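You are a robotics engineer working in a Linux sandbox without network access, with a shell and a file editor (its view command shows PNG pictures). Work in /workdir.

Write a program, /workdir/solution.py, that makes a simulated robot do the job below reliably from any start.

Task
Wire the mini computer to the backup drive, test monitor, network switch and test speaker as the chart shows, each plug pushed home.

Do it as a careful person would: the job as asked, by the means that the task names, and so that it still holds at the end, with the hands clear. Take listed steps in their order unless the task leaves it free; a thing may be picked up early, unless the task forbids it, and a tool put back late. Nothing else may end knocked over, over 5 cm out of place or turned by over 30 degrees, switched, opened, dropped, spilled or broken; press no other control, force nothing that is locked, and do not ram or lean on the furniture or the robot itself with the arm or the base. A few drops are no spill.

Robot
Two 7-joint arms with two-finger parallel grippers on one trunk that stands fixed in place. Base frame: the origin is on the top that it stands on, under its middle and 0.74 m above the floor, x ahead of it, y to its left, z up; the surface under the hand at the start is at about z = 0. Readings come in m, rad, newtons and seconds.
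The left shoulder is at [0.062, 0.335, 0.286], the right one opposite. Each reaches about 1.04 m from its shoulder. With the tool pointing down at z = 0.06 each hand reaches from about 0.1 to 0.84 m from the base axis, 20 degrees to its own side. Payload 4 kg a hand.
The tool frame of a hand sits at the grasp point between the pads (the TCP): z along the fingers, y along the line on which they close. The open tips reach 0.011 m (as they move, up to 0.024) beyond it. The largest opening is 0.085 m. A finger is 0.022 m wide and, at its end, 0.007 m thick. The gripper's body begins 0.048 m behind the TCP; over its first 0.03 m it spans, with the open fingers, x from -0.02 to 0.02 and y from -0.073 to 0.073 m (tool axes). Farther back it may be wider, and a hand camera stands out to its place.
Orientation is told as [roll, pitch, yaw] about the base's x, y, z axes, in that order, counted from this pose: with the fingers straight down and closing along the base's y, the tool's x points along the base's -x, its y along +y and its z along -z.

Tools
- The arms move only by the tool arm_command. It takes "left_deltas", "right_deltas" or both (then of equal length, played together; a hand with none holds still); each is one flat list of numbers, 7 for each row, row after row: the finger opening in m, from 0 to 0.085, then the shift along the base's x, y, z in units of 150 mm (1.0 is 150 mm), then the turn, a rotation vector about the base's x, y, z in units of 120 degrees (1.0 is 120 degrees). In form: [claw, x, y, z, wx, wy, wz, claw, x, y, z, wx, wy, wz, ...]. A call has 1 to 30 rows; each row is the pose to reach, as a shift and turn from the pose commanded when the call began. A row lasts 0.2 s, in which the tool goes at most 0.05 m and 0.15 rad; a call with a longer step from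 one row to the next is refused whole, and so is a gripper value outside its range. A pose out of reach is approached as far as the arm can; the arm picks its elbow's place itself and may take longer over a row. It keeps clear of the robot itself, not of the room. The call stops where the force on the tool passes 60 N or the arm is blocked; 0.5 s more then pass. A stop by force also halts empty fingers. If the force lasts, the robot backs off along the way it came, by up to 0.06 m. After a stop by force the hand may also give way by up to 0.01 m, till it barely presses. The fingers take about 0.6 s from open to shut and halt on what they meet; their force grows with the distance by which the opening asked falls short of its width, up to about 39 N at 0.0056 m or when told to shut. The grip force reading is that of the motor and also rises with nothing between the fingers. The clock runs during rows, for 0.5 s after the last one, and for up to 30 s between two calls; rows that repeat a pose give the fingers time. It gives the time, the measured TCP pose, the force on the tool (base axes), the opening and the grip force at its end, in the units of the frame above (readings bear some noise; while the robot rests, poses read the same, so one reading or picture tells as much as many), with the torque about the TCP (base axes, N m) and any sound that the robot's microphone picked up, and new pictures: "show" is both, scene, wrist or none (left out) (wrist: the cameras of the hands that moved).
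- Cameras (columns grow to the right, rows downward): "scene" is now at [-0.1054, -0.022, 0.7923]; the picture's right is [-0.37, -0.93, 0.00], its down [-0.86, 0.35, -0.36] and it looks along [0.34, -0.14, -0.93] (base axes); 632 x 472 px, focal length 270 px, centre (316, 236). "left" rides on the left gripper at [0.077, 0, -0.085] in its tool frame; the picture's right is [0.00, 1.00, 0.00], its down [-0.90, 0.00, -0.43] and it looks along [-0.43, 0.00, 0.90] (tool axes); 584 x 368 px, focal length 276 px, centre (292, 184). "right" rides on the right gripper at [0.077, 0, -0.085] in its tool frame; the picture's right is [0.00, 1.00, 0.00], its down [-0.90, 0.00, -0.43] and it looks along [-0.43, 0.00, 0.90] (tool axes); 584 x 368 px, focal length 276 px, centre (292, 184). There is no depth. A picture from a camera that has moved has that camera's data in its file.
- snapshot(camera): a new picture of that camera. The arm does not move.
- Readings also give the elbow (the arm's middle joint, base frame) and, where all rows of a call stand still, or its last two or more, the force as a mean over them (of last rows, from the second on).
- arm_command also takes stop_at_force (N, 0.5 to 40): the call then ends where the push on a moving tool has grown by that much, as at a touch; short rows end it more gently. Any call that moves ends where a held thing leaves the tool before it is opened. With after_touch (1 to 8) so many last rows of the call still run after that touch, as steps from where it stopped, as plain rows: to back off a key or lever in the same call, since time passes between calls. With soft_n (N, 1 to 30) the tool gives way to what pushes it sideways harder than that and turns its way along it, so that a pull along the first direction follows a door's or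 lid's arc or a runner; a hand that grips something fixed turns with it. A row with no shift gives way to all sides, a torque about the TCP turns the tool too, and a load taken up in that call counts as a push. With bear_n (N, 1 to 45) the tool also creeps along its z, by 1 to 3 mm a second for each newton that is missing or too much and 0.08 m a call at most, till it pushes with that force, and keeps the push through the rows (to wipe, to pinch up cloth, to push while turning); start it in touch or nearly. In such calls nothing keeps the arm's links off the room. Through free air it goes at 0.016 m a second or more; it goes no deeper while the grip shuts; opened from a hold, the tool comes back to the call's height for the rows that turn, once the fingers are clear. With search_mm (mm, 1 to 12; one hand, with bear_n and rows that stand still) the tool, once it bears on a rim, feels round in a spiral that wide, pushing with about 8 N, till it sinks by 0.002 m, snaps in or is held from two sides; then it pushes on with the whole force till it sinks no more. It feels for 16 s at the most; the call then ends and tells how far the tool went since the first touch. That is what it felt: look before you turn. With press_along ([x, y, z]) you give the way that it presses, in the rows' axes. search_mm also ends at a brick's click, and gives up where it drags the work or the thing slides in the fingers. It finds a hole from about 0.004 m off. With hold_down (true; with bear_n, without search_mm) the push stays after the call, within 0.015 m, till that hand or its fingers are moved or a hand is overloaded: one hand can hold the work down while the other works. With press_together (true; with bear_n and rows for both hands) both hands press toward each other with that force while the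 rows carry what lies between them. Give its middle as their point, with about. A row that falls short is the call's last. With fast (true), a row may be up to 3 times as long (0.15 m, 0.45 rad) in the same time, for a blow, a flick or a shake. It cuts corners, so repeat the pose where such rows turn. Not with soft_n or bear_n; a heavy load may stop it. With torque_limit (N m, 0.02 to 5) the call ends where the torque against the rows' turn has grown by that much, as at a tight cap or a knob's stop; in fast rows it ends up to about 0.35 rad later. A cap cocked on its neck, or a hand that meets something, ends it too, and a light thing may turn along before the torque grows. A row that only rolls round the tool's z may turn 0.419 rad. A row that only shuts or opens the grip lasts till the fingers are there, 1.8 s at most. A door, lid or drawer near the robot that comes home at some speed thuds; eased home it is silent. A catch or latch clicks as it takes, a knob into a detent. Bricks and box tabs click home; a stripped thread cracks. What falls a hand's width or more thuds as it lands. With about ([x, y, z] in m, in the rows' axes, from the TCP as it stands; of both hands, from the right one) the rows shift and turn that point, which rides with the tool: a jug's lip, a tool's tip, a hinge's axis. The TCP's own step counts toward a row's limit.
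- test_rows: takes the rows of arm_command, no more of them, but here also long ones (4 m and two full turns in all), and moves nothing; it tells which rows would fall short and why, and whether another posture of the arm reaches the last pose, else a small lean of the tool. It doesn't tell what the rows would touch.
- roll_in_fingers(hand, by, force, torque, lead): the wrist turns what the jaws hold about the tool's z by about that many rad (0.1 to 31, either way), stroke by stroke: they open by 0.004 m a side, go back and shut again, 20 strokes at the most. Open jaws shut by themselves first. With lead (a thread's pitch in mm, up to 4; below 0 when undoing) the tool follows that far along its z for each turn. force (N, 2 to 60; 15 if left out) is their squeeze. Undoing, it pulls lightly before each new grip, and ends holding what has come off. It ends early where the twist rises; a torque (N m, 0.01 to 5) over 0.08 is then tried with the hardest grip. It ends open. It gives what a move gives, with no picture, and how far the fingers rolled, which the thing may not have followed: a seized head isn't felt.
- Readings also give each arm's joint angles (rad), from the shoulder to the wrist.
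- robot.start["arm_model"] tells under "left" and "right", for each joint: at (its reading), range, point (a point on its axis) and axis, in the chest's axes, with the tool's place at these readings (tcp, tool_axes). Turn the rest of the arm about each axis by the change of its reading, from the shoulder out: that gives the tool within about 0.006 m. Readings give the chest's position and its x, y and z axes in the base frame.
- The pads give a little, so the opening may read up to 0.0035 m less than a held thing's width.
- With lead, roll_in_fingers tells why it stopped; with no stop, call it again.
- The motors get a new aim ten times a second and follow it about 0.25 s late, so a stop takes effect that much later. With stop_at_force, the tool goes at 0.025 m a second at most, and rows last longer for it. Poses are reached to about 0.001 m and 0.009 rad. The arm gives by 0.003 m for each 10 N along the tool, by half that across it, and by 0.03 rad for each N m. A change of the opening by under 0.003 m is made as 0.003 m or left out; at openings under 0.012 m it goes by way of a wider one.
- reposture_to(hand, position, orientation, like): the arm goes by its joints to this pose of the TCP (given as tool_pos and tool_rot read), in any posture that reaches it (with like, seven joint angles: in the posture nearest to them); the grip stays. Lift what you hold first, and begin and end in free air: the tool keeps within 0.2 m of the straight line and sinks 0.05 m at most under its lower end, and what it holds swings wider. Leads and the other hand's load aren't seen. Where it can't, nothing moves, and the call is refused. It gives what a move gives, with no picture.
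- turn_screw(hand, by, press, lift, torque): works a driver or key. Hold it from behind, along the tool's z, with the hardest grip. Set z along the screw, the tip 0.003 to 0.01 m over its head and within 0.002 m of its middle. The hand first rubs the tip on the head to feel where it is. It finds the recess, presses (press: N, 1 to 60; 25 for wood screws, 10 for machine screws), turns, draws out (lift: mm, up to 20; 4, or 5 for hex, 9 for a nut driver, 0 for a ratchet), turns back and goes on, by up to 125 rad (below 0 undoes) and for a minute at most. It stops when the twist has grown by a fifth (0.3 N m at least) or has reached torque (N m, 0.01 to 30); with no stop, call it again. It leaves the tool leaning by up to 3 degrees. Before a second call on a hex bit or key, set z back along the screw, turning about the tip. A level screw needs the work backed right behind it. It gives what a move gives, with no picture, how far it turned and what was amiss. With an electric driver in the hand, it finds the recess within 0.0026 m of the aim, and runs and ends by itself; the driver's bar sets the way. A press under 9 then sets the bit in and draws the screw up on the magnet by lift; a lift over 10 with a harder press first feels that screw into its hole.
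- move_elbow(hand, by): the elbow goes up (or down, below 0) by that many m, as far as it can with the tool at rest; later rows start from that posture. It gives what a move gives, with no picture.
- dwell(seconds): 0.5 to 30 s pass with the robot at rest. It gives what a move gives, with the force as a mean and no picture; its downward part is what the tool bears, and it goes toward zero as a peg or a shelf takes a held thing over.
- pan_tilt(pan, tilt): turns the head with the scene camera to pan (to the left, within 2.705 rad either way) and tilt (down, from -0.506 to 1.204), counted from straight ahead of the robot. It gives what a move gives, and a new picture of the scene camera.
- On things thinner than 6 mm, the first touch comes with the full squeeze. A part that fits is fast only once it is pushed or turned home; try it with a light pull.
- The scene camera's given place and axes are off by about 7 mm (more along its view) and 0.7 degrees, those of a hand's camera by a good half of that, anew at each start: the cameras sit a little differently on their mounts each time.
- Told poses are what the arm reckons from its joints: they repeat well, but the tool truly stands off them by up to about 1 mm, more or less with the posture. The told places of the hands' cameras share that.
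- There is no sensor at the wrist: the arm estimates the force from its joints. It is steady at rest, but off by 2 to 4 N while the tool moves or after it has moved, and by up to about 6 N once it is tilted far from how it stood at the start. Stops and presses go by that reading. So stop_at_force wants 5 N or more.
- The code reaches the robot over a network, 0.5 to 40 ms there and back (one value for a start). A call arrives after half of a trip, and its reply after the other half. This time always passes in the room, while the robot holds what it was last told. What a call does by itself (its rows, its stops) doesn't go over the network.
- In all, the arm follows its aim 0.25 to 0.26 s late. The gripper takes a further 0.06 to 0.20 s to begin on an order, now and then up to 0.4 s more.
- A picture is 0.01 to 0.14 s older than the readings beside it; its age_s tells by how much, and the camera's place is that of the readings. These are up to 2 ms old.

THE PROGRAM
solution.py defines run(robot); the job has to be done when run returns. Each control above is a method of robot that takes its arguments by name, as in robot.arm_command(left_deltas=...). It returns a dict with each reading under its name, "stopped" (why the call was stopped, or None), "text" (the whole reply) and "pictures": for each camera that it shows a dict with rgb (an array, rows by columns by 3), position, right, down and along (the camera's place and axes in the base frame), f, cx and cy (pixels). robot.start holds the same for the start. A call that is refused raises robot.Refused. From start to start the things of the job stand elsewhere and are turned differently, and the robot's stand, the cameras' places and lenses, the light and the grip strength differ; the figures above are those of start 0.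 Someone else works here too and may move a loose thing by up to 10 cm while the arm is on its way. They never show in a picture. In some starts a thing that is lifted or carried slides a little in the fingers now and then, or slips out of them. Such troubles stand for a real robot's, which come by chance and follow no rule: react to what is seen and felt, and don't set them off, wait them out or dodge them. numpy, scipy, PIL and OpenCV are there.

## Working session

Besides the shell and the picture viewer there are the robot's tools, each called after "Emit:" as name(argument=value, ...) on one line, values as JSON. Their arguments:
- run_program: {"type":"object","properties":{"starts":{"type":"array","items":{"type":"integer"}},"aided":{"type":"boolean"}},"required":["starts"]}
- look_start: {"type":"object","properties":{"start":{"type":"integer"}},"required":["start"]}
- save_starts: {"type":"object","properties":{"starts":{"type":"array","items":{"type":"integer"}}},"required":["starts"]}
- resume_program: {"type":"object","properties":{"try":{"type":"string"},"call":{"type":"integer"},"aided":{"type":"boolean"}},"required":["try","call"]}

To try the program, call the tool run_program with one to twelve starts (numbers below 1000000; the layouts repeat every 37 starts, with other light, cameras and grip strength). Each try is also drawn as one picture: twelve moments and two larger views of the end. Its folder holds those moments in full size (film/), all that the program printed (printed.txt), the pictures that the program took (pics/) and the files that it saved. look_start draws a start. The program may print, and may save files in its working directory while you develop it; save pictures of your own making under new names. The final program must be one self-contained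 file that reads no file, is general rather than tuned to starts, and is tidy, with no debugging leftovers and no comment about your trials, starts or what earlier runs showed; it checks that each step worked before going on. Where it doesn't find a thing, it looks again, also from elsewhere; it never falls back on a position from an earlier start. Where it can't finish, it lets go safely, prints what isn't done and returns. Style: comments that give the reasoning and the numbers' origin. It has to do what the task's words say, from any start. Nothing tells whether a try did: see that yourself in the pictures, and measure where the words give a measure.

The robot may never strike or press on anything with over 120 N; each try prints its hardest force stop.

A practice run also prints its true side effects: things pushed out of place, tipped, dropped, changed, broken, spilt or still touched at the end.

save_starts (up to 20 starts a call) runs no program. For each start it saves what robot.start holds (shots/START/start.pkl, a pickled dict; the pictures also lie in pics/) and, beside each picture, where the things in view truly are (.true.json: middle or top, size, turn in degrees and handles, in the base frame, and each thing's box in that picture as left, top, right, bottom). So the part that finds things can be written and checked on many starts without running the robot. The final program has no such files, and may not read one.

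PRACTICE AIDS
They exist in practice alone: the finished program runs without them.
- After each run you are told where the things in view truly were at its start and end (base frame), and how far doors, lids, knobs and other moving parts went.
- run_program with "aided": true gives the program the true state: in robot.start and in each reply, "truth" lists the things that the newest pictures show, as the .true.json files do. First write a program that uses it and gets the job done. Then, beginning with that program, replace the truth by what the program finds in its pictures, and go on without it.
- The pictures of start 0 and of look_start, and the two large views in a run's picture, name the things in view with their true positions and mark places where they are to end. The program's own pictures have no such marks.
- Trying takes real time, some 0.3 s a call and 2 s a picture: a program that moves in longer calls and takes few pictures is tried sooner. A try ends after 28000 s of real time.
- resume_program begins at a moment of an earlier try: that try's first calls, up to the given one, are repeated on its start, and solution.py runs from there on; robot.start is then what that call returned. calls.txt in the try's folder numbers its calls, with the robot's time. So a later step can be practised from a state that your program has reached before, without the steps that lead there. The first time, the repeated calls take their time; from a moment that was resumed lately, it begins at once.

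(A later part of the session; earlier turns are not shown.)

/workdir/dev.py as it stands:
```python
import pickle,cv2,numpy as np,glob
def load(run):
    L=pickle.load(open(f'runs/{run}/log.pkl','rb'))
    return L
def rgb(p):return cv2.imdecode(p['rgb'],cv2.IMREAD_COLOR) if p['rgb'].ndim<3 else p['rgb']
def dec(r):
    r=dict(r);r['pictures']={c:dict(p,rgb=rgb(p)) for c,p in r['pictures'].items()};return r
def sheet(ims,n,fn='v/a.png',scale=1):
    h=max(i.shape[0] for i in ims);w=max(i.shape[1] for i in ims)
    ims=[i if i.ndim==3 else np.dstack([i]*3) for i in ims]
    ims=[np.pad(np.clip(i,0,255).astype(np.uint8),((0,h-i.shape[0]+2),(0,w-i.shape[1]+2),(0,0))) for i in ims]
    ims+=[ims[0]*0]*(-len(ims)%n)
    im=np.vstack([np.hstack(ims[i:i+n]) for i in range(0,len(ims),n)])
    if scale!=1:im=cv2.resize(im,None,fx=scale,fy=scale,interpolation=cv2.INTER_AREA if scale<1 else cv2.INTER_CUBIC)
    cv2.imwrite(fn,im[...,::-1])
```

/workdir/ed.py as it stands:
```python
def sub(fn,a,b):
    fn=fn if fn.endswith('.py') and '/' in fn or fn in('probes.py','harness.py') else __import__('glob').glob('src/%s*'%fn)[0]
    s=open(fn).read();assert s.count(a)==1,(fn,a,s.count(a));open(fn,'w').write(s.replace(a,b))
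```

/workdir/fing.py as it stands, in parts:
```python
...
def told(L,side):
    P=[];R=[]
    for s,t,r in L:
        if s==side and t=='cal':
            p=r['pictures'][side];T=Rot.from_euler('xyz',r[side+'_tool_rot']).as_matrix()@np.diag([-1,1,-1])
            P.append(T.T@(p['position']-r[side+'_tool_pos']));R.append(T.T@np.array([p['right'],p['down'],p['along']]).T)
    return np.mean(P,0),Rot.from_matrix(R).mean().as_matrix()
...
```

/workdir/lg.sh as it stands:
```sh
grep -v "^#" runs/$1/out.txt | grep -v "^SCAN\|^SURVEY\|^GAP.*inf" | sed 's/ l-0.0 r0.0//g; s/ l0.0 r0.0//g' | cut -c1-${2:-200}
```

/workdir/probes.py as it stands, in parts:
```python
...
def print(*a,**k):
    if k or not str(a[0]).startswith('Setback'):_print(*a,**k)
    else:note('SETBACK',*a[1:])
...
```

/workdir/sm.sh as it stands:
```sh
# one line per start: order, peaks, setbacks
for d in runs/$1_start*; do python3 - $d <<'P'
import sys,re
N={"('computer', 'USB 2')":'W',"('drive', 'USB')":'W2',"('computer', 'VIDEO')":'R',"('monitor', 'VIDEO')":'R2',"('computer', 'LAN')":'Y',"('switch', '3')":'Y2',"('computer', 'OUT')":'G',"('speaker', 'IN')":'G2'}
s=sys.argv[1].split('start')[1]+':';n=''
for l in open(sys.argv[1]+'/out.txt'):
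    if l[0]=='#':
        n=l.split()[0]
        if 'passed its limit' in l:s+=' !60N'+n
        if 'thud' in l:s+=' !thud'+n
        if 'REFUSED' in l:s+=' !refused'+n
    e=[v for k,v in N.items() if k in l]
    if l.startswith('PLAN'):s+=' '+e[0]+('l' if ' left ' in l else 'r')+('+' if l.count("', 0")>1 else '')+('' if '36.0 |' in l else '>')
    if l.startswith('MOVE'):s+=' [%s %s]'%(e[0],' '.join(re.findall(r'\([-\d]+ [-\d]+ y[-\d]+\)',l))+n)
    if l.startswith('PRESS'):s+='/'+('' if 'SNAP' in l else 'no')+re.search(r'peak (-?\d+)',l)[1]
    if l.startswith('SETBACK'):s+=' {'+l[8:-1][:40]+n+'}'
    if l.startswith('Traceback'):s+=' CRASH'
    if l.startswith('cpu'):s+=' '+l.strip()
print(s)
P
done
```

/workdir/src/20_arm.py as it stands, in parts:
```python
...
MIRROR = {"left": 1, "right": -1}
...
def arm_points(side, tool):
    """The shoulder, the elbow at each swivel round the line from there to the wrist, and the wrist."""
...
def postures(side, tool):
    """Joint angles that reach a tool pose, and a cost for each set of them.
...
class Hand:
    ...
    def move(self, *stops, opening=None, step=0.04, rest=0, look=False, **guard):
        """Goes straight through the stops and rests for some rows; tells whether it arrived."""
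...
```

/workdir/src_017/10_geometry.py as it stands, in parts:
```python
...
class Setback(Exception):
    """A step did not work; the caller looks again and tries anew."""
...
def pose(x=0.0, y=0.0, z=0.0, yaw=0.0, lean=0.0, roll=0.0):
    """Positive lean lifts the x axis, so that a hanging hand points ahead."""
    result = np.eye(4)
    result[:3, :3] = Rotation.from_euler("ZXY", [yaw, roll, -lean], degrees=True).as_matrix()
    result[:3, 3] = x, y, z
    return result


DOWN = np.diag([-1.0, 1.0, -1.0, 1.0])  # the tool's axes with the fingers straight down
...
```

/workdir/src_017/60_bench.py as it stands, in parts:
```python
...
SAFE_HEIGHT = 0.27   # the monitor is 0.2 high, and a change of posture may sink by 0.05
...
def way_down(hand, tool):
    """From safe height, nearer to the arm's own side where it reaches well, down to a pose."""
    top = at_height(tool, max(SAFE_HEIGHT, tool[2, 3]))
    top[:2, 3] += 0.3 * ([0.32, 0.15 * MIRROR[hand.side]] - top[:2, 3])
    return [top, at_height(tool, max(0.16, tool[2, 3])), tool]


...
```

Emit:
run_program(starts=[14,15,19,4,9,12,13,17,10,16], aided=true)

```text
start 14: the program ran to its end; ended at 1946 s after 861 calls; force stops 0; side effects: none; picture: runs/020_start14/film.png
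truly, at the start (base frame, m): white usb lead middle [0.255, -0.016, 0.003]; white plug middle [0.347, -0.03, 0.006], turned -59.0 degrees; white plug middle [0.284, 0.073, 0.006], turned -58.0 degrees; red video lead middle [0.209, 0.186, 0.004]; red plug middle [0.314, 0.03, 0.006], turned -89.0 degrees; red plug middle [0.321, 0.342, 0.006], turned -90.0 degrees; yellow network lead middle [0.205, -0.129, 0.003]; yellow plug middle [0.295, -0.079, 0.007], turned -103.0 degrees; yellow plug middle [0.262, -0.215, 0.007], turned -103.0 degrees; green audio lead middle [0.176, -0.188, 0.003]; green plug middle [0.267, -0.007, 0.006], turned -82.0 degrees; green plug middle [0.308, -0.34, 0.006], turned -82.0 degrees; backup drive middle [0.458, 0.181, 0.055], turned -90.0 degrees; test monitor middle [0.458, 0.334, 0.101], turned -90.0 degrees; network switch middle [0.436, -0.222, 0.031], turned -92.0 degrees; test speaker middle [0.456, -0.356, 0.075], turned -89.0 degrees
truly, at the end (base frame, m): white usb lead middle [0.318, 0.119, 0.027]; white plug middle [0.388, 0.056, 0.036], turned -91.0 degrees; white plug middle [0.388, 0.182, 0.036], turned -90.0 degrees; red video lead middle [0.216, 0.196, 0.009]; red plug middle [0.232, 0.01, 0.011], turned -107.0 degrees; red plug middle [0.388, 0.335, 0.036], turned -90.0 degrees; yellow network lead middle [0.316, -0.166, 0.03]; yellow plug middle [0.39, -0.095, 0.036], turned -90.0 degrees; yellow plug middle [0.39, -0.239, 0.036], turned -91.0 degrees; green audio lead middle [0.282, -0.188, 0.012]; green plug middle [0.391, -0.025, 0.036], turned -89.0 degrees; green plug middle [0.391, -0.359, 0.036], turned -90.0 degrees; test monitor middle [0.459, 0.335, 0.101], turned -90.0 degrees; backup drive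 middle [0.459, 0.181, 0.055], turned -90.0 degrees; security module middle [0.232, -0.709, 0.019], turned -90.0 degrees; coin cell middle [0.28, -0.759, 0.014], turned -90.0 degrees
Not done: computer VIDEO

start 15: the program ran to its end; ended at 3509 s after 1353 calls; force stops 0; side effects: ts speaker tipped; picture: runs/020_start15/film.png
truly, at the start (base frame, m): white usb lead middle [0.163, 0.055, 0.003]; white plug middle [0.222, -0.016, 0.006], turned -100.0 degrees; white plug middle [0.244, 0.102, 0.006], turned -100.0 degrees; red video lead middle [0.131, 0.057, 0.003]; red plug middle [0.294, -0.042, 0.006], turned -66.0 degrees; red plug middle [0.167, 0.245, 0.006], turned -66.0 degrees; yellow network lead middle [0.219, -0.272, 0.003]; yellow plug middle [0.296, -0.204, 0.007], turned -92.0 degrees; yellow plug middle [0.292, -0.344, 0.007], turned -92.0 degrees; green audio lead middle [0.159, -0.29, 0.003]; green plug middle [0.296, -0.142, 0.006], turned -99.0 degrees; green plug middle [0.244, -0.474, 0.006], turned -99.0 degrees; wiring chart middle [0.608, -0.115, 0.133], turned -89.0 degrees; test speaker middle [0.4, -0.458, 0.075], turned -87.0 degrees; mini computer middle [0.408, -0.101, 0.032], turned -90.0 degrees; backup drive middle [0.394, 0.079, 0.055], turned -90.0 degrees
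truly, at the end (base frame, m): white usb lead middle [0.267, 0.02, 0.031]; white plug middle [0.338, -0.04, 0.036], turned -90.0 degrees; white plug middle [0.338, 0.079, 0.036], turned -90.0 degrees; red video lead middle [0.218, 0.056, 0.014]; red plug middle [0.338, -0.08, 0.036], turned -90.0 degrees; red plug middle [0.327, 0.205, 0.036], turned -82.0 degrees; yellow network lead middle [0.264, -0.255, 0.03]; yellow plug middle [0.34, -0.19, 0.036], turned -90.0 degrees; yellow plug middle [0.34, -0.32, 0.036], turned -90.0 degrees; green audio lead middle [0.186, -0.282, 0.009]; green plug middle [0.341, -0.12, 0.036], turned -90.0 degrees; green plug middle [0.243, -0.474, 0.006], turned -102.0 degrees; test monitor middle [0.397, 0.215, 0.101], turned -82.0 degrees; backup drive middle [0.409, 0.079, 0.055], turned -90.0 degrees; network card middle [0.217, -0.747, 0.04], turned -90.0 degrees; security module middle [0.182, -0.809, 0.019], turned -90.0 degrees
Not done: speaker IN

start 19: the program ran to its end; ended at 1347 s after 569 calls; force stops 0; side effects: none; picture: runs/020_start19/film.png
truly, at the start (base frame, m): white usb lead middle [0.25, 0.038, 0.006]; white plug middle [0.298, -0.036, 0.006], turned -88.0 degrees; white plug middle [0.293, 0.084, 0.006], turned -89.0 degrees; red video lead middle [0.192, 0.175, 0.003]; red plug middle [0.29, 0.013, 0.006], turned -87.0 degrees; red plug middle [0.276, 0.326, 0.006], turned -88.0 degrees; yellow network lead middle [0.159, -0.091, 0.005]; yellow plug middle [0.202, -0.007, 0.007], turned -74.0 degrees; yellow plug middle [0.256, -0.118, 0.007], turned -63.0 degrees; green audio lead middle [0.161, -0.131, 0.004]; green plug middle [0.251, 0.049, 0.006], turned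 -84.0 degrees; green plug middle [0.292, -0.286, 0.006], turned -85.0 degrees; backup drive middle [0.457, 0.176, 0.055], turned -90.0 degrees; mini computer middle [0.458, -0.001, 0.032], turned -90.0 degrees; network switch middle [0.45, -0.215, 0.031], turned -88.0 degrees; test monitor middle [0.458, 0.334, 0.101], turned -90.0 degrees
truly, at the end (base frame, m): white usb lead middle [0.344, 0.134, 0.036]; white plug middle [0.388, 0.061, 0.036], turned -89.0 degrees; white plug middle [0.388, 0.176, 0.036], turned -90.0 degrees; red video lead middle [0.299, 0.186, 0.016]; red plug middle [0.388, 0.021, 0.036], turned -90.0 degrees; red plug middle [0.388, 0.336, 0.036], turned -90.0 degrees; yellow network lead middle [0.316, -0.161, 0.028]; yellow plug middle [0.39, -0.089, 0.036], turned -90.0 degrees; yellow plug middle [0.39, -0.232, 0.036], turned -91.0 degrees; green audio lead middle [0.29, -0.188, 0.017]; green plug middle [0.391, -0.019, 0.036], turned -90.0 degrees; green plug middle [0.371, -0.312, 0.006], turned -60.0 degrees; test monitor middle [0.459, 0.336, 0.101], turned -90.0 degrees; backup drive middle [0.459, 0.176, 0.055], turned -90.0 degrees; security module middle [0.232, -0.709, 0.019], turned -90.0 degrees; coin cell middle [0.28, -0.759, 0.014], turned -90.0 degrees
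Not done: speaker IN

start 4: the program ran to its end; ended at 1029 s after 481 calls; force stops 0; side effects: none; picture: runs/020_start4/film.png
truly, at the start (base frame, m): white usb lead middle [0.207, 0.018, 0.003]; white plug middle [0.267, -0.053, 0.006], turned -100.0 degrees; white plug middle [0.288, 0.065, 0.006], turned -100.0 degrees; red video lead middle [0.236, 0.135, 0.004]; red plug middle [0.347, -0.021, 0.006], turned -90.0 degrees; red plug middle [0.344, 0.292, 0.006], turned -90.0 degrees; yellow network lead middle [0.232, -0.174, 0.003]; yellow plug middle [0.332, -0.149, 0.007], turned -118.0 degrees; yellow plug middle [0.265, -0.272, 0.007], turned -118.0 degrees; green audio lead middle [0.163, -0.278, 0.003]; green plug middle [0.244, -0.093, 0.006], turned -80.0 degrees; green plug middle [0.302, -0.424, 0.006], turned -80.0 degrees; test speaker middle [0.435, -0.466, 0.075], turned -101.0 degrees; network switch middle [0.436, -0.319, 0.031], turned -80.0 degrees; backup drive middle [0.446, 0.074, 0.055], turned -86.0 degrees; mini computer middle [0.443, -0.108, 0.032], turned -89.0 degrees
truly, at the end (base frame, m): white usb lead middle [0.318, 0.014, 0.032]; white plug middle [0.388, -0.047, 0.036], turned -90.0 degrees; white plug middle [0.388, 0.075, 0.036], turned -90.0 degrees; red video lead middle [0.283, 0.073, 0.015]; red plug middle [0.388, -0.087, 0.036], turned -90.0 degrees; red plug middle [0.388, 0.235, 0.036], turned -90.0 degrees; yellow network lead middle [0.314, -0.261, 0.03]; yellow plug middle [0.39, -0.197, 0.036], turned -91.0 degrees; yellow plug middle [0.391, -0.325, 0.036], turned -90.0 degrees; green audio lead middle [0.281, -0.292, 0.013]; green plug middle [0.391, -0.127,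 0.036], turned -90.0 degrees; green plug middle [0.391, -0.473, 0.036], turned -90.0 degrees; test monitor middle [0.459, 0.234, 0.101], turned -90.0 degrees; backup drive middle [0.459, 0.075, 0.055], turned -90.0 degrees; security module middle [0.232, -0.809, 0.019], turned -90.0 degrees; network card middle [0.267, -0.747, 0.04], turned -90.0 degrees
All plugs are home.

start 9: the program ran to its end; ended at 1039 s after 473 calls; force stops 0; side effects: none; picture: runs/020_start9/film.png
truly, at the start (base frame, m): white usb lead middle [0.235, -0.044, 0.003]; white plug middle [0.325, -0.067, 0.006], turned -64.0 degrees; white plug middle [0.273, 0.041, 0.006], turned -64.0 degrees; red video lead middle [0.167, 0.043, 0.003]; red plug middle [0.27, -0.118, 0.006], turned -92.0 degrees; red plug middle [0.282, 0.195, 0.006], turned -92.0 degrees; yellow network lead middle [0.234, -0.364, 0.003]; yellow plug middle [0.3, -0.285, 0.007], turned -84.0 degrees; yellow plug middle [0.316, -0.424, 0.007], turned -82.0 degrees; green audio lead middle [0.228, -0.329, 0.003]; green plug middle [0.341, -0.161, 0.006], turned -90.0 degrees; green plug middle [0.343, -0.497, 0.006], turned -90.0 degrees; test speaker middle [0.448, -0.504, 0.075], turned -93.0 degrees; backup drive middle [0.425, 0.021, 0.055], turned -86.0 degrees; mini computer middle [0.453, -0.158, 0.032], turned -92.0 degrees; wiring chart middle [0.661, -0.182, 0.133], turned -86.0 degrees
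truly, at the end (base frame, m): white usb lead middle [0.318, -0.037, 0.031]; white plug middle [0.388, -0.098, 0.036], turned -90.0 degrees; white plug middle [0.388, 0.023, 0.036], turned -90.0 degrees; red video lead middle [0.283, 0.023, 0.015]; red plug middle [0.388, -0.138, 0.036], turned -90.0 degrees; red plug middle [0.388, 0.184, 0.036], turned -90.0 degrees; yellow network lead middle [0.314, -0.313, 0.031]; yellow plug middle [0.39, -0.248, 0.036], turned -90.0 degrees; yellow plug middle [0.39, -0.379, 0.036], turned -90.0 degrees; green audio lead middle [0.277, -0.341, 0.014]; green plug middle [0.391, -0.178, 0.036], turned -90.0 degrees; green plug middle [0.391, -0.504, 0.036], turned -90.0 degrees; test monitor middle [0.459, 0.184, 0.101], turned -90.0 degrees; network card middle [0.267, -0.797, 0.04], turned -90.0 degrees; backup drive middle [0.459, 0.023, 0.055], turned -90.0 degrees; security module middle [0.232, -0.859, 0.019], turned -90.0 degrees
All plugs are home.

start 12: the program ran to its end; ended at 985 s after 446 calls; force stops 0; side effects: none; picture: runs/020_start12/film.png
truly, at the start (base frame, m): white usb lead middle [0.232, 0.049, 0.003]; white plug middle [0.292, -0.023, 0.006], turned -100.0 degrees; white plug middle [0.313, 0.095, 0.006], turned -100.0 degrees; red video lead middle [0.181, 0.04, 0.003]; red plug middle [0.321, -0.089, 0.006], turned -78.0 degrees; red plug middle [0.254, 0.216, 0.006], turned -78.0 degrees; yellow network lead middle [0.218, -0.267, 0.003]; yellow plug middle [0.284, -0.188, 0.007], turned -83.0 degrees; yellow plug middle [0.301, -0.328, 0.007], turned -83.0 degrees; green audio lead middle [0.167, -0.3, 0.003]; green plug middle [0.247, -0.115, 0.006],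 turned -80.0 degrees; green plug middle [0.307, -0.446, 0.006], turned -80.0 degrees; test speaker middle [0.448, -0.448, 0.075], turned -97.0 degrees; network switch middle [0.458, -0.313, 0.031], turned -90.0 degrees; backup drive middle [0.436, 0.072, 0.055], turned -96.0 degrees; mini computer middle [0.45, -0.111, 0.032], turned -92.0 degrees
truly, at the end (base frame, m): white usb lead middle [0.317, 0.01, 0.032]; white plug middle [0.388, -0.05, 0.036], turned -90.0 degrees; white plug middle [0.388, 0.069, 0.036], turned -90.0 degrees; red video lead middle [0.284, 0.072, 0.015]; red plug middle [0.388, -0.09, 0.036], turned -90.0 degrees; red plug middle [0.388, 0.235, 0.036], turned -90.0 degrees; yellow network lead middle [0.314, -0.264, 0.03]; yellow plug middle [0.39, -0.2, 0.036], turned -91.0 degrees; yellow plug middle [0.391, -0.329, 0.036], turned -90.0 degrees; green audio lead middle [0.274, -0.286, 0.014]; green plug middle [0.391, -0.13, 0.036], turned -90.0 degrees; green plug middle [0.391, -0.45, 0.036], turned -90.0 degrees; test monitor middle [0.459, 0.235, 0.101], turned -90.0 degrees; backup drive middle [0.459, 0.07, 0.055], turned -90.0 degrees; security module middle [0.232, -0.809, 0.019], turned -90.0 degrees; network card middle [0.267, -0.747, 0.04], turned -90.0 degrees
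All plugs are home.

start 13: the program ran to its end; ended at 1013 s after 460 calls; force stops 0; side effects: none; picture: runs/020_start13/film.png
truly, at the start (base frame, m): white usb lead middle [0.232, 0.149, 0.003]; white plug middle [0.292, 0.078, 0.006], turned -100.0 degrees; white plug middle [0.312, 0.196, 0.006], turned -100.0 degrees; red video lead middle [0.195, 0.156, 0.003]; red plug middle [0.325, 0.017, 0.006], turned -82.0 degrees; red plug middle [0.281, 0.327, 0.006], turned -82.0 degrees; yellow network lead middle [0.19, -0.155, 0.003]; yellow plug middle [0.273, -0.095, 0.007], turned -97.0 degrees; yellow plug middle [0.255, -0.234, 0.007], turned -97.0 degrees; green audio lead middle [0.158, -0.209, 0.003]; green plug middle [0.227, -0.019, 0.006], turned -76.0 degrees; green plug middle [0.307, -0.345, 0.006], turned -76.0 degrees; backup drive middle [0.431, 0.175, 0.055], turned -95.0 degrees; test speaker middle [0.44, -0.365, 0.075], turned -99.0 degrees; mini computer middle [0.436, -0.002, 0.032], turned -85.0 degrees; network switch middle [0.449, -0.217, 0.031], turned -86.0 degrees
truly, at the end (base frame, m): white usb lead middle [0.316, 0.116, 0.031]; white plug middle [0.388, 0.06, 0.036], turned -90.0 degrees; white plug middle [0.388, 0.172, 0.036], turned -90.0 degrees; red video lead middle [0.282, 0.178, 0.015]; red plug middle [0.388, 0.02, 0.036], turned -90.0 degrees; red plug middle [0.388, 0.338, 0.036], turned -90.0 degrees; yellow network lead middle [0.316, -0.162, 0.031]; yellow plug middle [0.39, -0.09, 0.036], turned -90.0 degrees; yellow plug middle [0.391, -0.233, 0.036], turned -90.0 degrees; green audio lead middle [0.283, -0.194, 0.014]; green plug middle [0.391, -0.02, 0.036], turned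 -90.0 degrees; green plug middle [0.391, -0.367, 0.036], turned -90.0 degrees; test monitor middle [0.459, 0.339, 0.101], turned -90.0 degrees; backup drive middle [0.459, 0.172, 0.055], turned -90.0 degrees; security module middle [0.232, -0.709, 0.019], turned -90.0 degrees; coin cell middle [0.28, -0.759, 0.014], turned -90.0 degrees
All plugs are home.

start 17: the program ran to its end; ended at 994 s after 503 calls; force stops 0; side effects: none; picture: runs/020_start17/film.png
truly, at the start (base frame, m): white usb lead middle [0.208, 0.041, 0.003]; white plug middle [0.267, -0.031, 0.006], turned -101.0 degrees; white plug middle [0.289, 0.086, 0.006], turned -101.0 degrees; red video lead middle [0.134, 0.003, 0.003]; red plug middle [0.236, -0.158, 0.006], turned -92.0 degrees; red plug middle [0.249, 0.155, 0.006], turned -92.0 degrees; yellow network lead middle [0.257, -0.268, 0.003]; yellow plug middle [0.338, -0.206, 0.007], turned -96.0 degrees; yellow plug middle [0.324, -0.345, 0.007], turned -96.0 degrees; green audio lead middle [0.232, -0.296, 0.003]; green plug middle [0.326, -0.159, 0.006], turned -88.0 degrees; green plug middle [0.34, -0.494, 0.006], turned -88.0 degrees; backup drive middle [0.441, 0.074, 0.055], turned -93.0 degrees; test speaker middle [0.447, -0.457, 0.075], turned -96.0 degrees; network switch middle [0.447, -0.308, 0.031], turned -82.0 degrees; mini computer middle [0.458, -0.101, 0.032], turned -90.0 degrees
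truly, at the end (base frame, m): white usb lead middle [0.317, 0.016, 0.031]; white plug middle [0.388, -0.04, 0.036], turned -90.0 degrees; white plug middle [0.388, 0.073, 0.036], turned -90.0 degrees; red video lead middle [0.281, 0.077, 0.014]; red plug middle [0.388, -0.08, 0.036], turned -90.0 degrees; red plug middle [0.388, 0.235, 0.036], turned -90.0 degrees; yellow network lead middle [0.314, -0.254, 0.029]; yellow plug middle [0.39, -0.19, 0.036], turned -90.0 degrees; yellow plug middle [0.39, -0.318, 0.036], turned -90.0 degrees; green audio lead middle [0.292, -0.256, 0.015]; green plug middle [0.391, -0.12, 0.036], turned -90.0 degrees; green plug middle [0.391, -0.459, 0.036], turned -90.0 degrees; test monitor middle [0.459, 0.235, 0.101], turned -90.0 degrees; backup drive middle [0.459, 0.073, 0.055], turned -90.0 degrees; security module middle [0.232, -0.809, 0.019], turned -90.0 degrees; network card middle [0.267, -0.747, 0.04], turned -90.0 degrees
All plugs are home.

start 10: the program ran to its end; ended at 994 s after 456 calls; force stops 0; side effects: none; picture: runs/020_start10/film.png
truly, at the start (base frame, m): white usb lead middle [0.229, 0.127, 0.005]; white plug middle [0.308, 0.077, 0.006], turned -83.0 degrees; white plug middle [0.293, 0.192, 0.006], turned -84.0 degrees; red video lead middle [0.231, 0.182, 0.004]; red plug middle [0.326, 0.022, 0.006], turned -89.0 degrees; red plug middle [0.347, 0.334, 0.006], turned -92.0 degrees; yellow network lead middle [0.224, -0.156, 0.003]; yellow plug middle [0.302, -0.089, 0.007], turned -93.0 degrees; yellow plug middle [0.295, -0.229, 0.007], turned -93.0 degrees; green audio lead middle [0.183, -0.206, 0.003]; green plug middle [0.302, -0.043, 0.006], turned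 -92.0 degrees; green plug middle [0.288, -0.379, 0.006], turned -92.0 degrees; backup drive middle [0.43, 0.172, 0.055], turned -87.0 degrees; test speaker middle [0.45, -0.356, 0.075], turned -91.0 degrees; mini computer middle [0.458, -0.001, 0.032], turned -90.0 degrees; test monitor middle [0.446, 0.339, 0.101], turned -89.0 degrees
truly, at the end (base frame, m): white usb lead middle [0.316, 0.117, 0.028]; white plug middle [0.388, 0.061, 0.036], turned -90.0 degrees; white plug middle [0.388, 0.172, 0.037], turned -90.0 degrees; red video lead middle [0.297, 0.179, 0.02]; red plug middle [0.388, 0.021, 0.036], turned -89.0 degrees; red plug middle [0.388, 0.34, 0.036], turned -90.0 degrees; yellow network lead middle [0.317, -0.162, 0.031]; yellow plug middle [0.39, -0.089, 0.036], turned -90.0 degrees; yellow plug middle [0.391, -0.235, 0.036], turned -90.0 degrees; green audio lead middle [0.28, -0.188, 0.014]; green plug middle [0.391, -0.019, 0.036], turned -90.0 degrees; green plug middle [0.391, -0.357, 0.036], turned -90.0 degrees; test monitor middle [0.459, 0.34, 0.101], turned -90.0 degrees; backup drive middle [0.459, 0.172, 0.055], turned -90.0 degrees; security module middle [0.232, -0.709, 0.019], turned -90.0 degrees; coin cell middle [0.28, -0.759, 0.014], turned -90.0 degrees
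All plugs are home.

start 16: the program ran to its end; ended at 907 s after 429 calls; force stops 0; side effects: none; picture: runs/020_start16/film.png
truly, at the start (base frame, m): white usb lead middle [0.214, 0.131, 0.003]; white plug middle [0.293, 0.081, 0.006], turned -82.0 degrees; white plug middle [0.276, 0.2, 0.006], turned -82.0 degrees; red video lead middle [0.171, 0.192, 0.003]; red plug middle [0.278, 0.033, 0.006], turned -91.0 degrees; red plug middle [0.283, 0.346, 0.006], turned -91.0 degrees; yellow network lead middle [0.216, -0.166, 0.003]; yellow plug middle [0.298, -0.105, 0.007], turned -96.0 degrees; yellow plug middle [0.283, -0.244, 0.007], turned -96.0 degrees; green audio lead middle [0.177, -0.212, 0.003]; green plug middle [0.288, -0.043, 0.006], turned -90.0 degrees; green plug middle [0.289, -0.379, 0.006], turned -90.0 degrees; backup drive middle [0.458, 0.181, 0.055], turned -90.0 degrees; test monitor middle [0.438, 0.342, 0.101], turned -99.0 degrees; network switch middle [0.453, -0.207, 0.031], turned -96.0 degrees; mini computer middle [0.444, 0.012, 0.032], turned -87.0 degrees
truly, at the end (base frame, m): white usb lead middle [0.316, 0.127, 0.031]; white plug middle [0.388, 0.073, 0.036], turned -89.0 degrees; white plug middle [0.388, 0.182, 0.036], turned -90.0 degrees; red video lead middle [0.28, 0.187, 0.015]; red plug middle [0.388, 0.033, 0.036], turned -90.0 degrees; red plug middle [0.388, 0.342, 0.036], turned -90.0 degrees; yellow network lead middle [0.317, -0.15, 0.031]; yellow plug middle [0.391, -0.077, 0.036], turned -90.0 degrees; yellow plug middle [0.391, -0.224, 0.036], turned -90.0 degrees; green audio lead middle [0.282, -0.178, 0.014]; green plug middle [0.391, -0.007, 0.036], turned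 -90.0 degrees; green plug middle [0.391, -0.35, 0.036], turned -90.0 degrees; test monitor middle [0.459, 0.342, 0.101], turned -90.0 degrees; backup drive middle [0.459, 0.181, 0.055], turned -90.0 degrees; mini computer middle [0.459, 0.011, 0.032], turned -90.0 degrees; security module middle [0.232, -0.709, 0.019], turned -90.0 degrees
All plugs are home.
```

```bash
cd /workdir && sh sm.sh 020 | cut -c1-900
```

```text
10: Wl/21 W2l/37 Rl/17 R2r/18 Yr/15 Y2l/16 Gl/14 G2r> G2l/21 cpu 69
12: Wl/19 W2l/15 Yl/17 Gl+/18 Rl/25 R2r/20 Y2l/16 G2r+/18 cpu 62
13: Wl/13 W2l/18 Rl/16 R2l/18 Yl/16 Y2l/18 Gl/23 G2l+/20 cpu 59
14: Yl+/19 [R (325 30 y1) (199 -44 y0)#122] Wl/22 [G (280 42 y31) (324 -24 y60)#188] W2l/16 Rl {the plug has tipped in the fingers#291} Rl {the plug has tipped in the fingers#319} Rl+/no42 {the plug went in askew#376} R2r/24 Y2l/14 [R (248 -100 y-63) (249 16 y0)#497] Gr/33 G2l+/15 Rl+ {the plug has tipped in the fingers#655} Rl+ {the plug has tipped in the fingers#685} Rl+/no35 {the plug went in askew#736} Rl+ {the plug has tipped in the fingers#784} Rl+ {the plug has tipped in the fingers#814} [R (321 -8 y-9) (249 16 y0)#826] Rl> cpu 142
15: Yl/16 Gl/21 [R (304 -37 y24) (299 -79 y0)#161] Wl/17 W2l/18 Rl/11 R2r+/20 Y2l/15 {not found: speaker#439} {not found: speaker#505} {not found: speaker#571} {not found: speaker#721} {not found: speaker#787} {not found: speaker#853} {not found: speaker#941} {not found: speaker#1025} {not found: speaker#1091} {not found: speaker#1179} {not found: speaker#1245} {not found: speaker#1351} cpu 242
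16: Wl/15 W2l/19 Rl/18 R2l/17 Yl/18 Y2l/17 Gl/16 G2l+/10 cpu 57
17: Wl/18 W2l/24 Rl/26 R2r/23 Yl/18 Y2l/20 Gl/14 G2r+/no24/no24/no25/no29/21 cpu 59
19: Yl/28 [G (260 51 y7) (224 2 y0)#116] Wl/22 W2r/18 [G (215 72 y30) (223 2 y0)#229] Rr/20 R2l/22 Y2l/15 Gl/20 [G2 #437] {no arm can take the plug there#437} [G2 #445] {no arm can take the plug there#445} [G2 #453] {no arm can take the plug there#453} [G2 #483] {no arm can take the plug there#483} [G2 #491] {no arm can take the plug there#491} [G2 #499] {no arm can take the plug there#499} [G2 #529] {no arm can take the plug there#529} [G2 #537] {no arm can take the plug there#537} [G2 #545] {no arm can take the plug there#545} cpu 159
4: Yl/14 Gl/17 [R (357 -20 y-0) (198 -66 y0)#159] Wl/19 W2l/20 Rl/19 R2l/21 Y2l/16 G2r+/21 cpu 62
9: Yl/17 Gl/15 [R (282 -118 y-2) (300 -138 y0)#166] Wl/17 W2l/25 Rl/22 R2l/17 Y2r/21 G2r+/20 cpu 67
```

```bash
cd /workdir; python3 - <<'E'
from dev import *
last=None
for n,name,kw,r in load('020_start15')[:460]:
    for t in r.get('truth',[]):
        if 'speaker' in t['name']:
            k=(np.round(t['centre'],3).tolist(),t.get('yaw'),t.get('tilt'))
            if k!=last:print(n,name,k);last=k
E
grep -n "heard" runs/020_start15/out.txt | grep -v snap | cut -c1-250 | head; sed -n '/^#345 /,/^#375 /p' runs/020_start15/out.txt | grep "^#" | cut -c1-200 | tail -14
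```

```text
0 start ([0.4, -0.458, 0.075], -87.0, 0)
331 arm_command ([0.405, -0.572, 0.046], 96.0, 90)
#362 arm l t764 (317.9 -319.6 55.7 | y-0.3 l10.1 r0.1) F [-3.3 -2.6 -0.6] o14.1 q [1.3 1.1 0.1 0.8 0.1 1.2 1.8] ey-0.04 
#363 arm l t764 (319.2 -319.6 55.6 | y-0.3 l10.1 r0.1) F [-6.  -0.9  1.8] o14.1 q [1.3 1.1 0.1 0.8 0.1 1.2 1.8] ey-0.04 
#364 arm l t765 (319.3 -319.5 55.7 | y-0.4 l9.9 r0.1) F [-7.  -2.4  0.3] o14.1 q [1.3 1.1 0.1 0.7 0.1 1.2 1.9] ey-0.04 
#365 arm l t766 (320.1 -319.4 55.2 | y-0.5 l10.2 r0.0) F [-9.3  0.4  3. ] o14.1 q [1.3 1.1 0.1 0.8 0.1 1.2 1.9] ey-0.04 
#366 arm l t767 (320.2 -319.5 55.4 | y-0.3 l9.9 r-0.1) F [-10.6  -1.6   2.3] o14.1 q [1.3 1.1 0.1 0.8 0.1 1.2 1.9] ey-0.04 
#367 arm l t767 (321.0 -319.6 55.7 | y-0.3 l10.0 r0.2) F [-11.   -2.7   2.2] o14.1 q [1.3 1.1 0.1 0.7 0.1 1.2 1.9] ey-0.04 
#368 arm l t768 (323.1 -319.7 55.8 | y-0.3 l9.9 r0.2) F [-10.8  -3.5  -0.1] o14.1 q [1.3 1.2 0.1 0.7 0.1 1.2 1.9] ey-0.04 
#369 arm l t769 (325.2 -319.5 55.2 | y-0.2 l10.4 r-0.2) F [-10.2  -3.1  -0.2] o14.1 q [1.3 1.1 0.1 0.8 0.1 1.2 1.9] ey-0.04  heard: snap
#370 arm l t770 (325.5 -319.6 55.2 | y-0.1 l10.4 r-0.1) F [-13.6  -1.    1.1] o14.1 q [1.3 1.1 0.1 0.7 0.1 1.2 1.9] ey-0.03 
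#371 arm l t771 (325.5 -319.6 55.2 | y-0.0 l10.3 r-0.2) F [ 0.7 -2.9  0.4] o14.1 q [1.3 1.1 0.1 0.7 0.1 1.2 1.8] ey-0.04 
#372 arm l t772 (325.5 -319.6 55.2 | y-0.0 l10.3 r-0.2) F [ 2.  -2.4  0.8] o22.7 q [1.3 1.1 0.1 0.7 0.1 1.2 1.8] ey-0.04 
#373 arm l t774 (324.1 -177.9 270.4 | y-0.1 l10.4 r-0.3) F [ 2.4 -0.9  0.4] o22.7 q [1.2 0.6 0.1 1.2 0.1 1.3 2. ] ey0.11 
#374 rep l t778 (420.2 279.6 380.2 | y34.9 l-0.0 r0.1) F [ 1.3 -2.9  0.1] o22.7 q [ 0.2  0.1  0.1  1.5 -0.   1.5  2.4] ey0.33 
#375 rep r t783 (290.2 -388.8 269.9 | y3.8 l19.8 r14.7) F [-2.2  2.6 -0.9] o29.4 q [-0.8 -0.2 -0.   2.3 -0.5  1.1 -2.1] ey-0.27 
```

View /workdir/runs/020_start15/film.png

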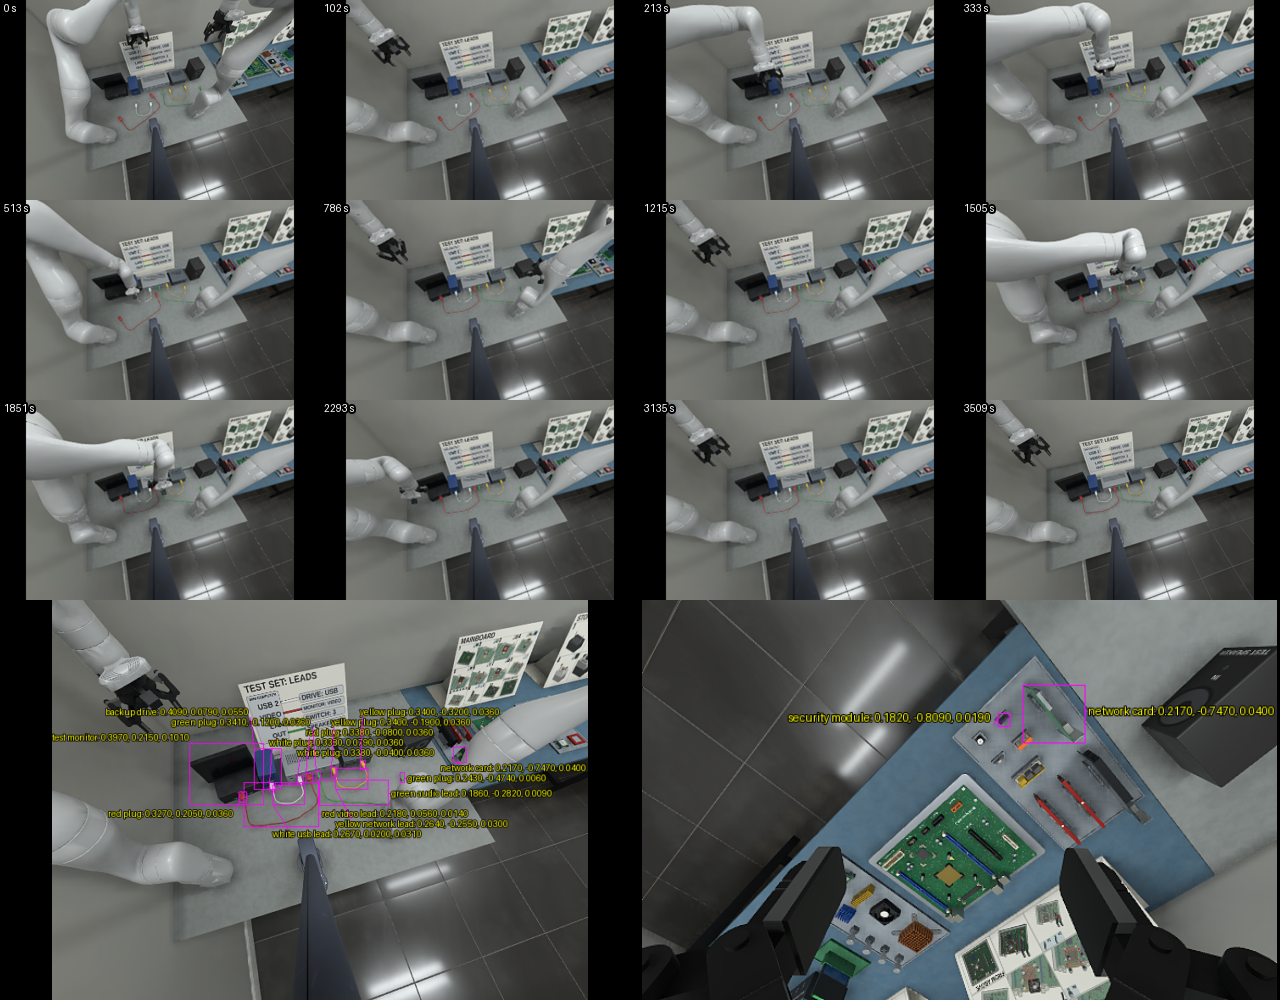

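```bash
cd /workdir && python3 - <<'E'
from dev import *
for nm in ('speaker','monitor'):
  last=None;ln=0
  for n,name,kw,r in load('020_start15'):
    for t in r.get('truth',[]):
        if nm in t['name']:
            k=(np.round(t['centre'],3).tolist(),t.get('yaw'),t.get('tilt'))
            if k!=last:print(nm,'last seen',ln,'then',n,name,k);last=k
            ln=n
E
sed -n '/^#318 /,/^#333 /p' runs/020_start15/out.txt | cut -c1-230
```

```text
speaker last seen 0 then 0 start ([0.4, -0.458, 0.075], -87.0, 0)
speaker last seen 176 then 331 arm_command ([0.405, -0.572, 0.046], 96.0, 90)
monitor last seen 0 then 1 reposture_to ([0.408, 0.234, 0.101], -90.0, 0)
monitor last seen 287 then 288 arm_command ([0.409, 0.234, 0.101], -90.0, 0)
monitor last seen 328 then 329 reposture_to ([0.397, 0.215, 0.101], -82.0, 0)
#318 arm r t664 (320.5 234.0 55.4 | y-0.1 l4.8 r0.3) F [-9.8 -1.3  2.3] o20.8 q [ 1.3  1.   0.2  1.2 -0.1  1.   2. ] ey-0.00 
#319 arm r t665 (320.8 234.0 55.2 | y0.2 l5.1 r-0.1) F [-11.9  -0.8   3.1] o20.8 q [ 1.3  1.   0.2  1.2 -0.1  1.   2. ] ey-0.00 
#320 arm r t666 (320.9 234.1 55.5 | y0.1 l4.7 r-0.3) F [-14.1   0.1   2.9] o20.8 q [ 1.3  1.   0.2  1.2 -0.1  1.   2. ] ey-0.00 
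#321 arm r t666 (322.3 233.7 55.5 | y0.1 l4.9 r0.0) F [-16.5  -0.3   3.1] o20.8 q [ 1.3  1.   0.2  1.2 -0.1  1.   2. ] ey-0.00 
#322 arm r t667 (322.3 233.7 55.5 | y0.0 l5.0 r0.1) F [-17.2  -0.7   2.5] o20.8 q [ 1.3  1.   0.2  1.2 -0.1  1.   2. ] ey-0.00 
#323 arm r t668 (323.8 233.6 55.2 | y0.1 l4.9 r0.1) F [-17.6  -0.2   2.7] o20.8 q [ 1.3  1.   0.2  1.2 -0.1  1.   2. ] ey-0.00 
#324 arm r t668 (327.1 233.6 55.2 | y0.1 l5.0 r0.2) F [-17.8   0.    1.6] o20.8 q [ 1.3  1.   0.2  1.2 -0.1  1.   2. ] ey-0.00  heard: snap
#325 arm r t669 (327.1 233.6 55.2 | y0.0 l4.9 r0.2) F [-21.7  -0.8   2.4] o20.8 q [ 1.3  1.   0.2  1.2 -0.1  1.   2. ] ey-0.00 
PRESS [0.  0.7] SNAP peak 20 [ 0.3 -0.1 -0.2] [-20.  -2.   1.] -8.6:-3 -8.1:1 -7.3:3 -6.6:6 -6.5:8 -6.3:8 -5.9:10 -5.9:12 -4.4:15 -4.4:15 -2.9:16 0.4:16 0.3:20
#326 arm r t670 (327.1 233.7 55.2 | y0.0 l5.0 r0.1) F [-4.   0.7  0. ] o20.8 q [ 1.3  1.   0.2  1.2 -0.1  1.   2. ] ey-0.00 
#327 arm r t672 (327.1 233.6 55.2 | y0.0 l5.0 r0.1) F [-3.  -0.4 -0.2] o29.4 q [ 1.3  1.   0.2  1.2 -0.1  1.   2. ] ey-0.00 
#328 arm r t676 (327.7 233.6 148.8 | y0.0 l5.0 r0.3) F [-1.8  1.8 -0.9] o29.4 q [ 1.7  1.2  1.5  1.1 -1.2  1.6  2.6] ey0.06  right hand out of reach, approached as far as the arm can: row 3 (row 3: the arm would meet the other arm
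#329 rep r t693 (120.6 -849.5 420.0 | y-44.8 l-0.2 r0.1) F [-1.   1.1 -1.4] o29.4 q [-1.4  0.6  0.1  0.7 -0.   1.9 -2.4] ey-0.55 
#330 rep l t696 (285.3 -148.8 269.9 | y0.4 l19.8 r-14.9) F [ 2.1 -2.7 -0.5] o85.1 q [ 1.2  0.3 -0.   1.7  0.4  0.8  1.6] ey0.20 
#331 arm l t698 (270.8 -276.9 159.7 | y0.4 l19.8 r-14.8) F [ 0.8 -2.  -0.1] o85.1 q [1.4 0.7 0.  1.4 0.4 0.8 1.4] ey0.06 
#332 arm l t700 (270.4 -276.1 127.3 | y0.4 l19.8 r-14.9) F [ 1.2 -3.6  0.7] o85.1 q [1.4 0.8 0.  1.4 0.4 0.7 1.4] ey0.05 PIC
SURVEY switch (335.8 -302.5 0.0 | y0.4 l-0.0 r0.0) true (0.2 -0.5 0.0 | y-0.4 l-0.0 r0.0)
GAP ('switch', '3') inf true (-34.9 -23.3 -29.0 | y-14.4 l-0.0 r0.0)
#333 arm l t703 (285.7 -148.2 270.2 | y0.4 l19.8 r-15.0) F [ 1.8 -3.3  0.2] o85.1 q [ 1.2  0.3 -0.1  1.7  0.4  0.8  1.6] ey0.20 
```

```bash
cd /workdir && python3 - <<'E'
from ed import sub
sub('60','''PARKED = {"left": pose(0.42, 0.28, 0.38, yaw=35) @ DOWN, "right": pose(0.12, -0.85, 0.42, yaw=-45) @ DOWN}
''','''# With a wall to its left, the left arm waits high enough for the right one to work under it.
PARKED = {"left": pose(0.48, 0.28, 0.62, lean=45) @ pose(yaw=35) @ DOWN,
          "right": pose(0.12, -0.85, 0.42, yaw=-45) @ DOWN}
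''')
sub('60','''        if hand.told[2, 3] < SAFE_HEIGHT - 0.02:
            hand.move(*way_down(hand, hand.told)[1::-1])
''','''        """Lifts a hand above the devices: only there may its arm swing into another posture."""
        for aside in (pose(), pose(-0.03, 0.06 * MIRROR[hand.side]), pose(-0.03, -0.06 * MIRROR[hand.side])):
            if hand.told[2, 3] < SAFE_HEIGHT - 0.02:
                hand.move(*(aside @ stop for stop in way_down(hand, hand.told)[1::-1]))
        if hand.told[2, 3] < SAFE_HEIGHT - 0.02:
            raise Setback(f"the {hand.side} arm cannot rise")
''')
E
python3 - <<'E'
from off import *
for s in PARKED:
    j,c=postures(s,PARKED[s]);w=j[:,5]>0;print(s,j[w][c[w].argmin()],c[w].min(),[p if p.ndim==1 else p[len(p)//2] for p in arm_points(s,PARKED[s])])
E
sh lg.sh 020_start14 190 | grep -A4 "PLAN ('computer', 'VIDEO')" | head -24; grep "PIC" runs/020_start14/out.txt | awk '{print $1}' | tr '\n' ' ' | cut -c1-560;  sh lg.sh 020_start19 200 | tail -26 | head -5; grep "PIC" runs/020_start19/out.txt | awk '{print $1}' | tr '\n' ' ' | cut -c330-560
```

```text
left [ 0.244 -0.179 -0.     1.293  0.18   1.262  2.301] 0.0016475622305831541 [array([0.06 , 0.33 , 0.286]), array([-0.013,  0.348,  0.7  ]), array([0.261, 0.28 , 0.839])]
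right [-1.456  0.552  0.     0.744 -0.     1.845 -2.471] 1.3784073481401955 [array([ 0.06 , -0.33 ,  0.286]), array([ 0.085, -0.549,  0.644]), array([ 0.12, -0.85,  0.73])]
PLAN ('computer', 'VIDEO') left ((5, 0.025, 0.001, 0.007), '(253 -111 y-38)', '(399.0 16.3 36.0 | y0.1)', 0) cpu 66
HELD (0.2 0.0 -0.3 | y-0.0 l0.2 r0.0) true (-2.3 -0.6 3.3 | y-0.5 l7.0 r0.0)
CARRIED true (-2.3 -0.2 3.3 | y0.1 l7.0 r0.1)
SHIFT -0.7 PITCH 7.5
SETBACK the plug has tipped in the fingers
PLAN ('computer', 'VIDEO') left ((5, 0.02, 0.001, 0.007), '(252 -109 y-36)', '(398.7 16.3 36.0 | y0.2)', 0) cpu 70
HELD (-0.5 0.0 -0.3 | y-0.0) true (-0.9 0.2 3.1 | y0.2 l6.0 r-0.1)
CARRIED true (-1.4 0.1 3.3 | y-0.0 l5.9 r-0.1)
SHIFT 0.0 PITCH 6.5
SETBACK the plug has tipped in the fingers
PLAN ('computer', 'VIDEO') left ((10, 0.015, 0.001, 0.0035), '(252 -108 y-34)', '(273.8 -83.9 6.0 | y-0.0)', 0) ((5, 0.02, 0.001, 0.007), '(274 -84 y0)', '(398.8 16.1 36.0 | y0.1)', 0) cpu 7
HELD (-0.2 0.0 0.0 | y-0.0) true (-0.7 -0.6 3.1 | y-0.4 l6.0 r-0.1)
SHIFT 0.3 PITCH 8.5
HELD (0.1 0.0 0.2 | y-0.0) true (-1.7 -0.0 4.6 | y0.9 l9.0 r0.2)
CARRIED true (-1.4 0.0 4.7 | y-0.1 l9.1 r0.2)
--
PLAN ('computer', 'VIDEO') left ((0, 0.024, 0.001, 0.0035), '(247 9 y-16)', '(298.9 15.7 6.0 | y-0.0)', 0) ((5, 0.02, 0.001, 0.007), '(299 16 y0)', '(398.9 15.7 36.0 | y0.1)', 0) cpu 104
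HELD (0.5 0.0 -0.0 | y-0.0 l0.2 r0.0) true (-2.0 -0.7 6.4 | y-0.1 l13.0 r0.0)
SHIFT 4.3 PITCH 13.0
HELD (0.1 0.0 0.1 | y-0.0 l-0.2 r0.0) true (-5.9 -0.0 6.4 | y1.1 l13.0 r-0.1)
CARRIED true (-6.9 -0.3 8.0 | y0.1 l31.1 r-0.1)
--
PLAN ('computer', 'VIDEO') left ((20, 0.015, 0.001, 0.007), '(297 11 y-7)', '(348.6 16.1 6.0 | y-0.0)', 0) ((5, 0.02, 0.001, 0.007), '(349 16 y0)', '(398.6 16.1 36.0 | y0.2)', 0) cpu 111
HELD (-0.6 0.0 -0.5 | y-0.0 l0.2 r0.0) true (-3.4 -0.2 6.4 | y0.5 l13.0 r-0.0)
#4 #5 #10 #11 #16 #20 #25 #29 #33 #36 #40 #47 #51 #55 #59 #63 #67 #71 #75 #79 #83 #90 #93 #114 #118 #122 #126 #137 #141 #145 #149 #153 #157 #176 #180 #184 #188 #192 #203 #207 #211 #215 #222 #226 #230 #234 #251 #255 #259 #263 #267 #271 #275 #279 #283 #287 #295 #299 #303 #307 #311 #315 #323 #327 #331 #335 #339 #346 #349 #380 #384 #389 #393 #400 #405 #410 #414 #437 #441 #446 #450 #457 #461 #465 #469 #489 #493 #497 #502 #513 #517 #521 #525 #529 #533 #560 #564 #571 #575 #579 #586 #589 #611 #615 #620 #625 #629 #633 #637 #641 #648 #651 #659 #663 #667 #671 #678 
SETBACK no arm can take the plug there
MOVE ('speaker', 'IN') inf
SETBACK no arm can take the plug there
MOVE ('speaker', 'IN') inf
SETBACK no arm can take the plug there
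29 #433 #437 #441 #445 #449 #453 #457 #461 #466 #471 #475 #479 #483 #487 #491 #495 #499 #503 #507 #512 #517 #521 #525 #529 #533 #537 #541 #545 #549 #553 #558 #563 #567 
```

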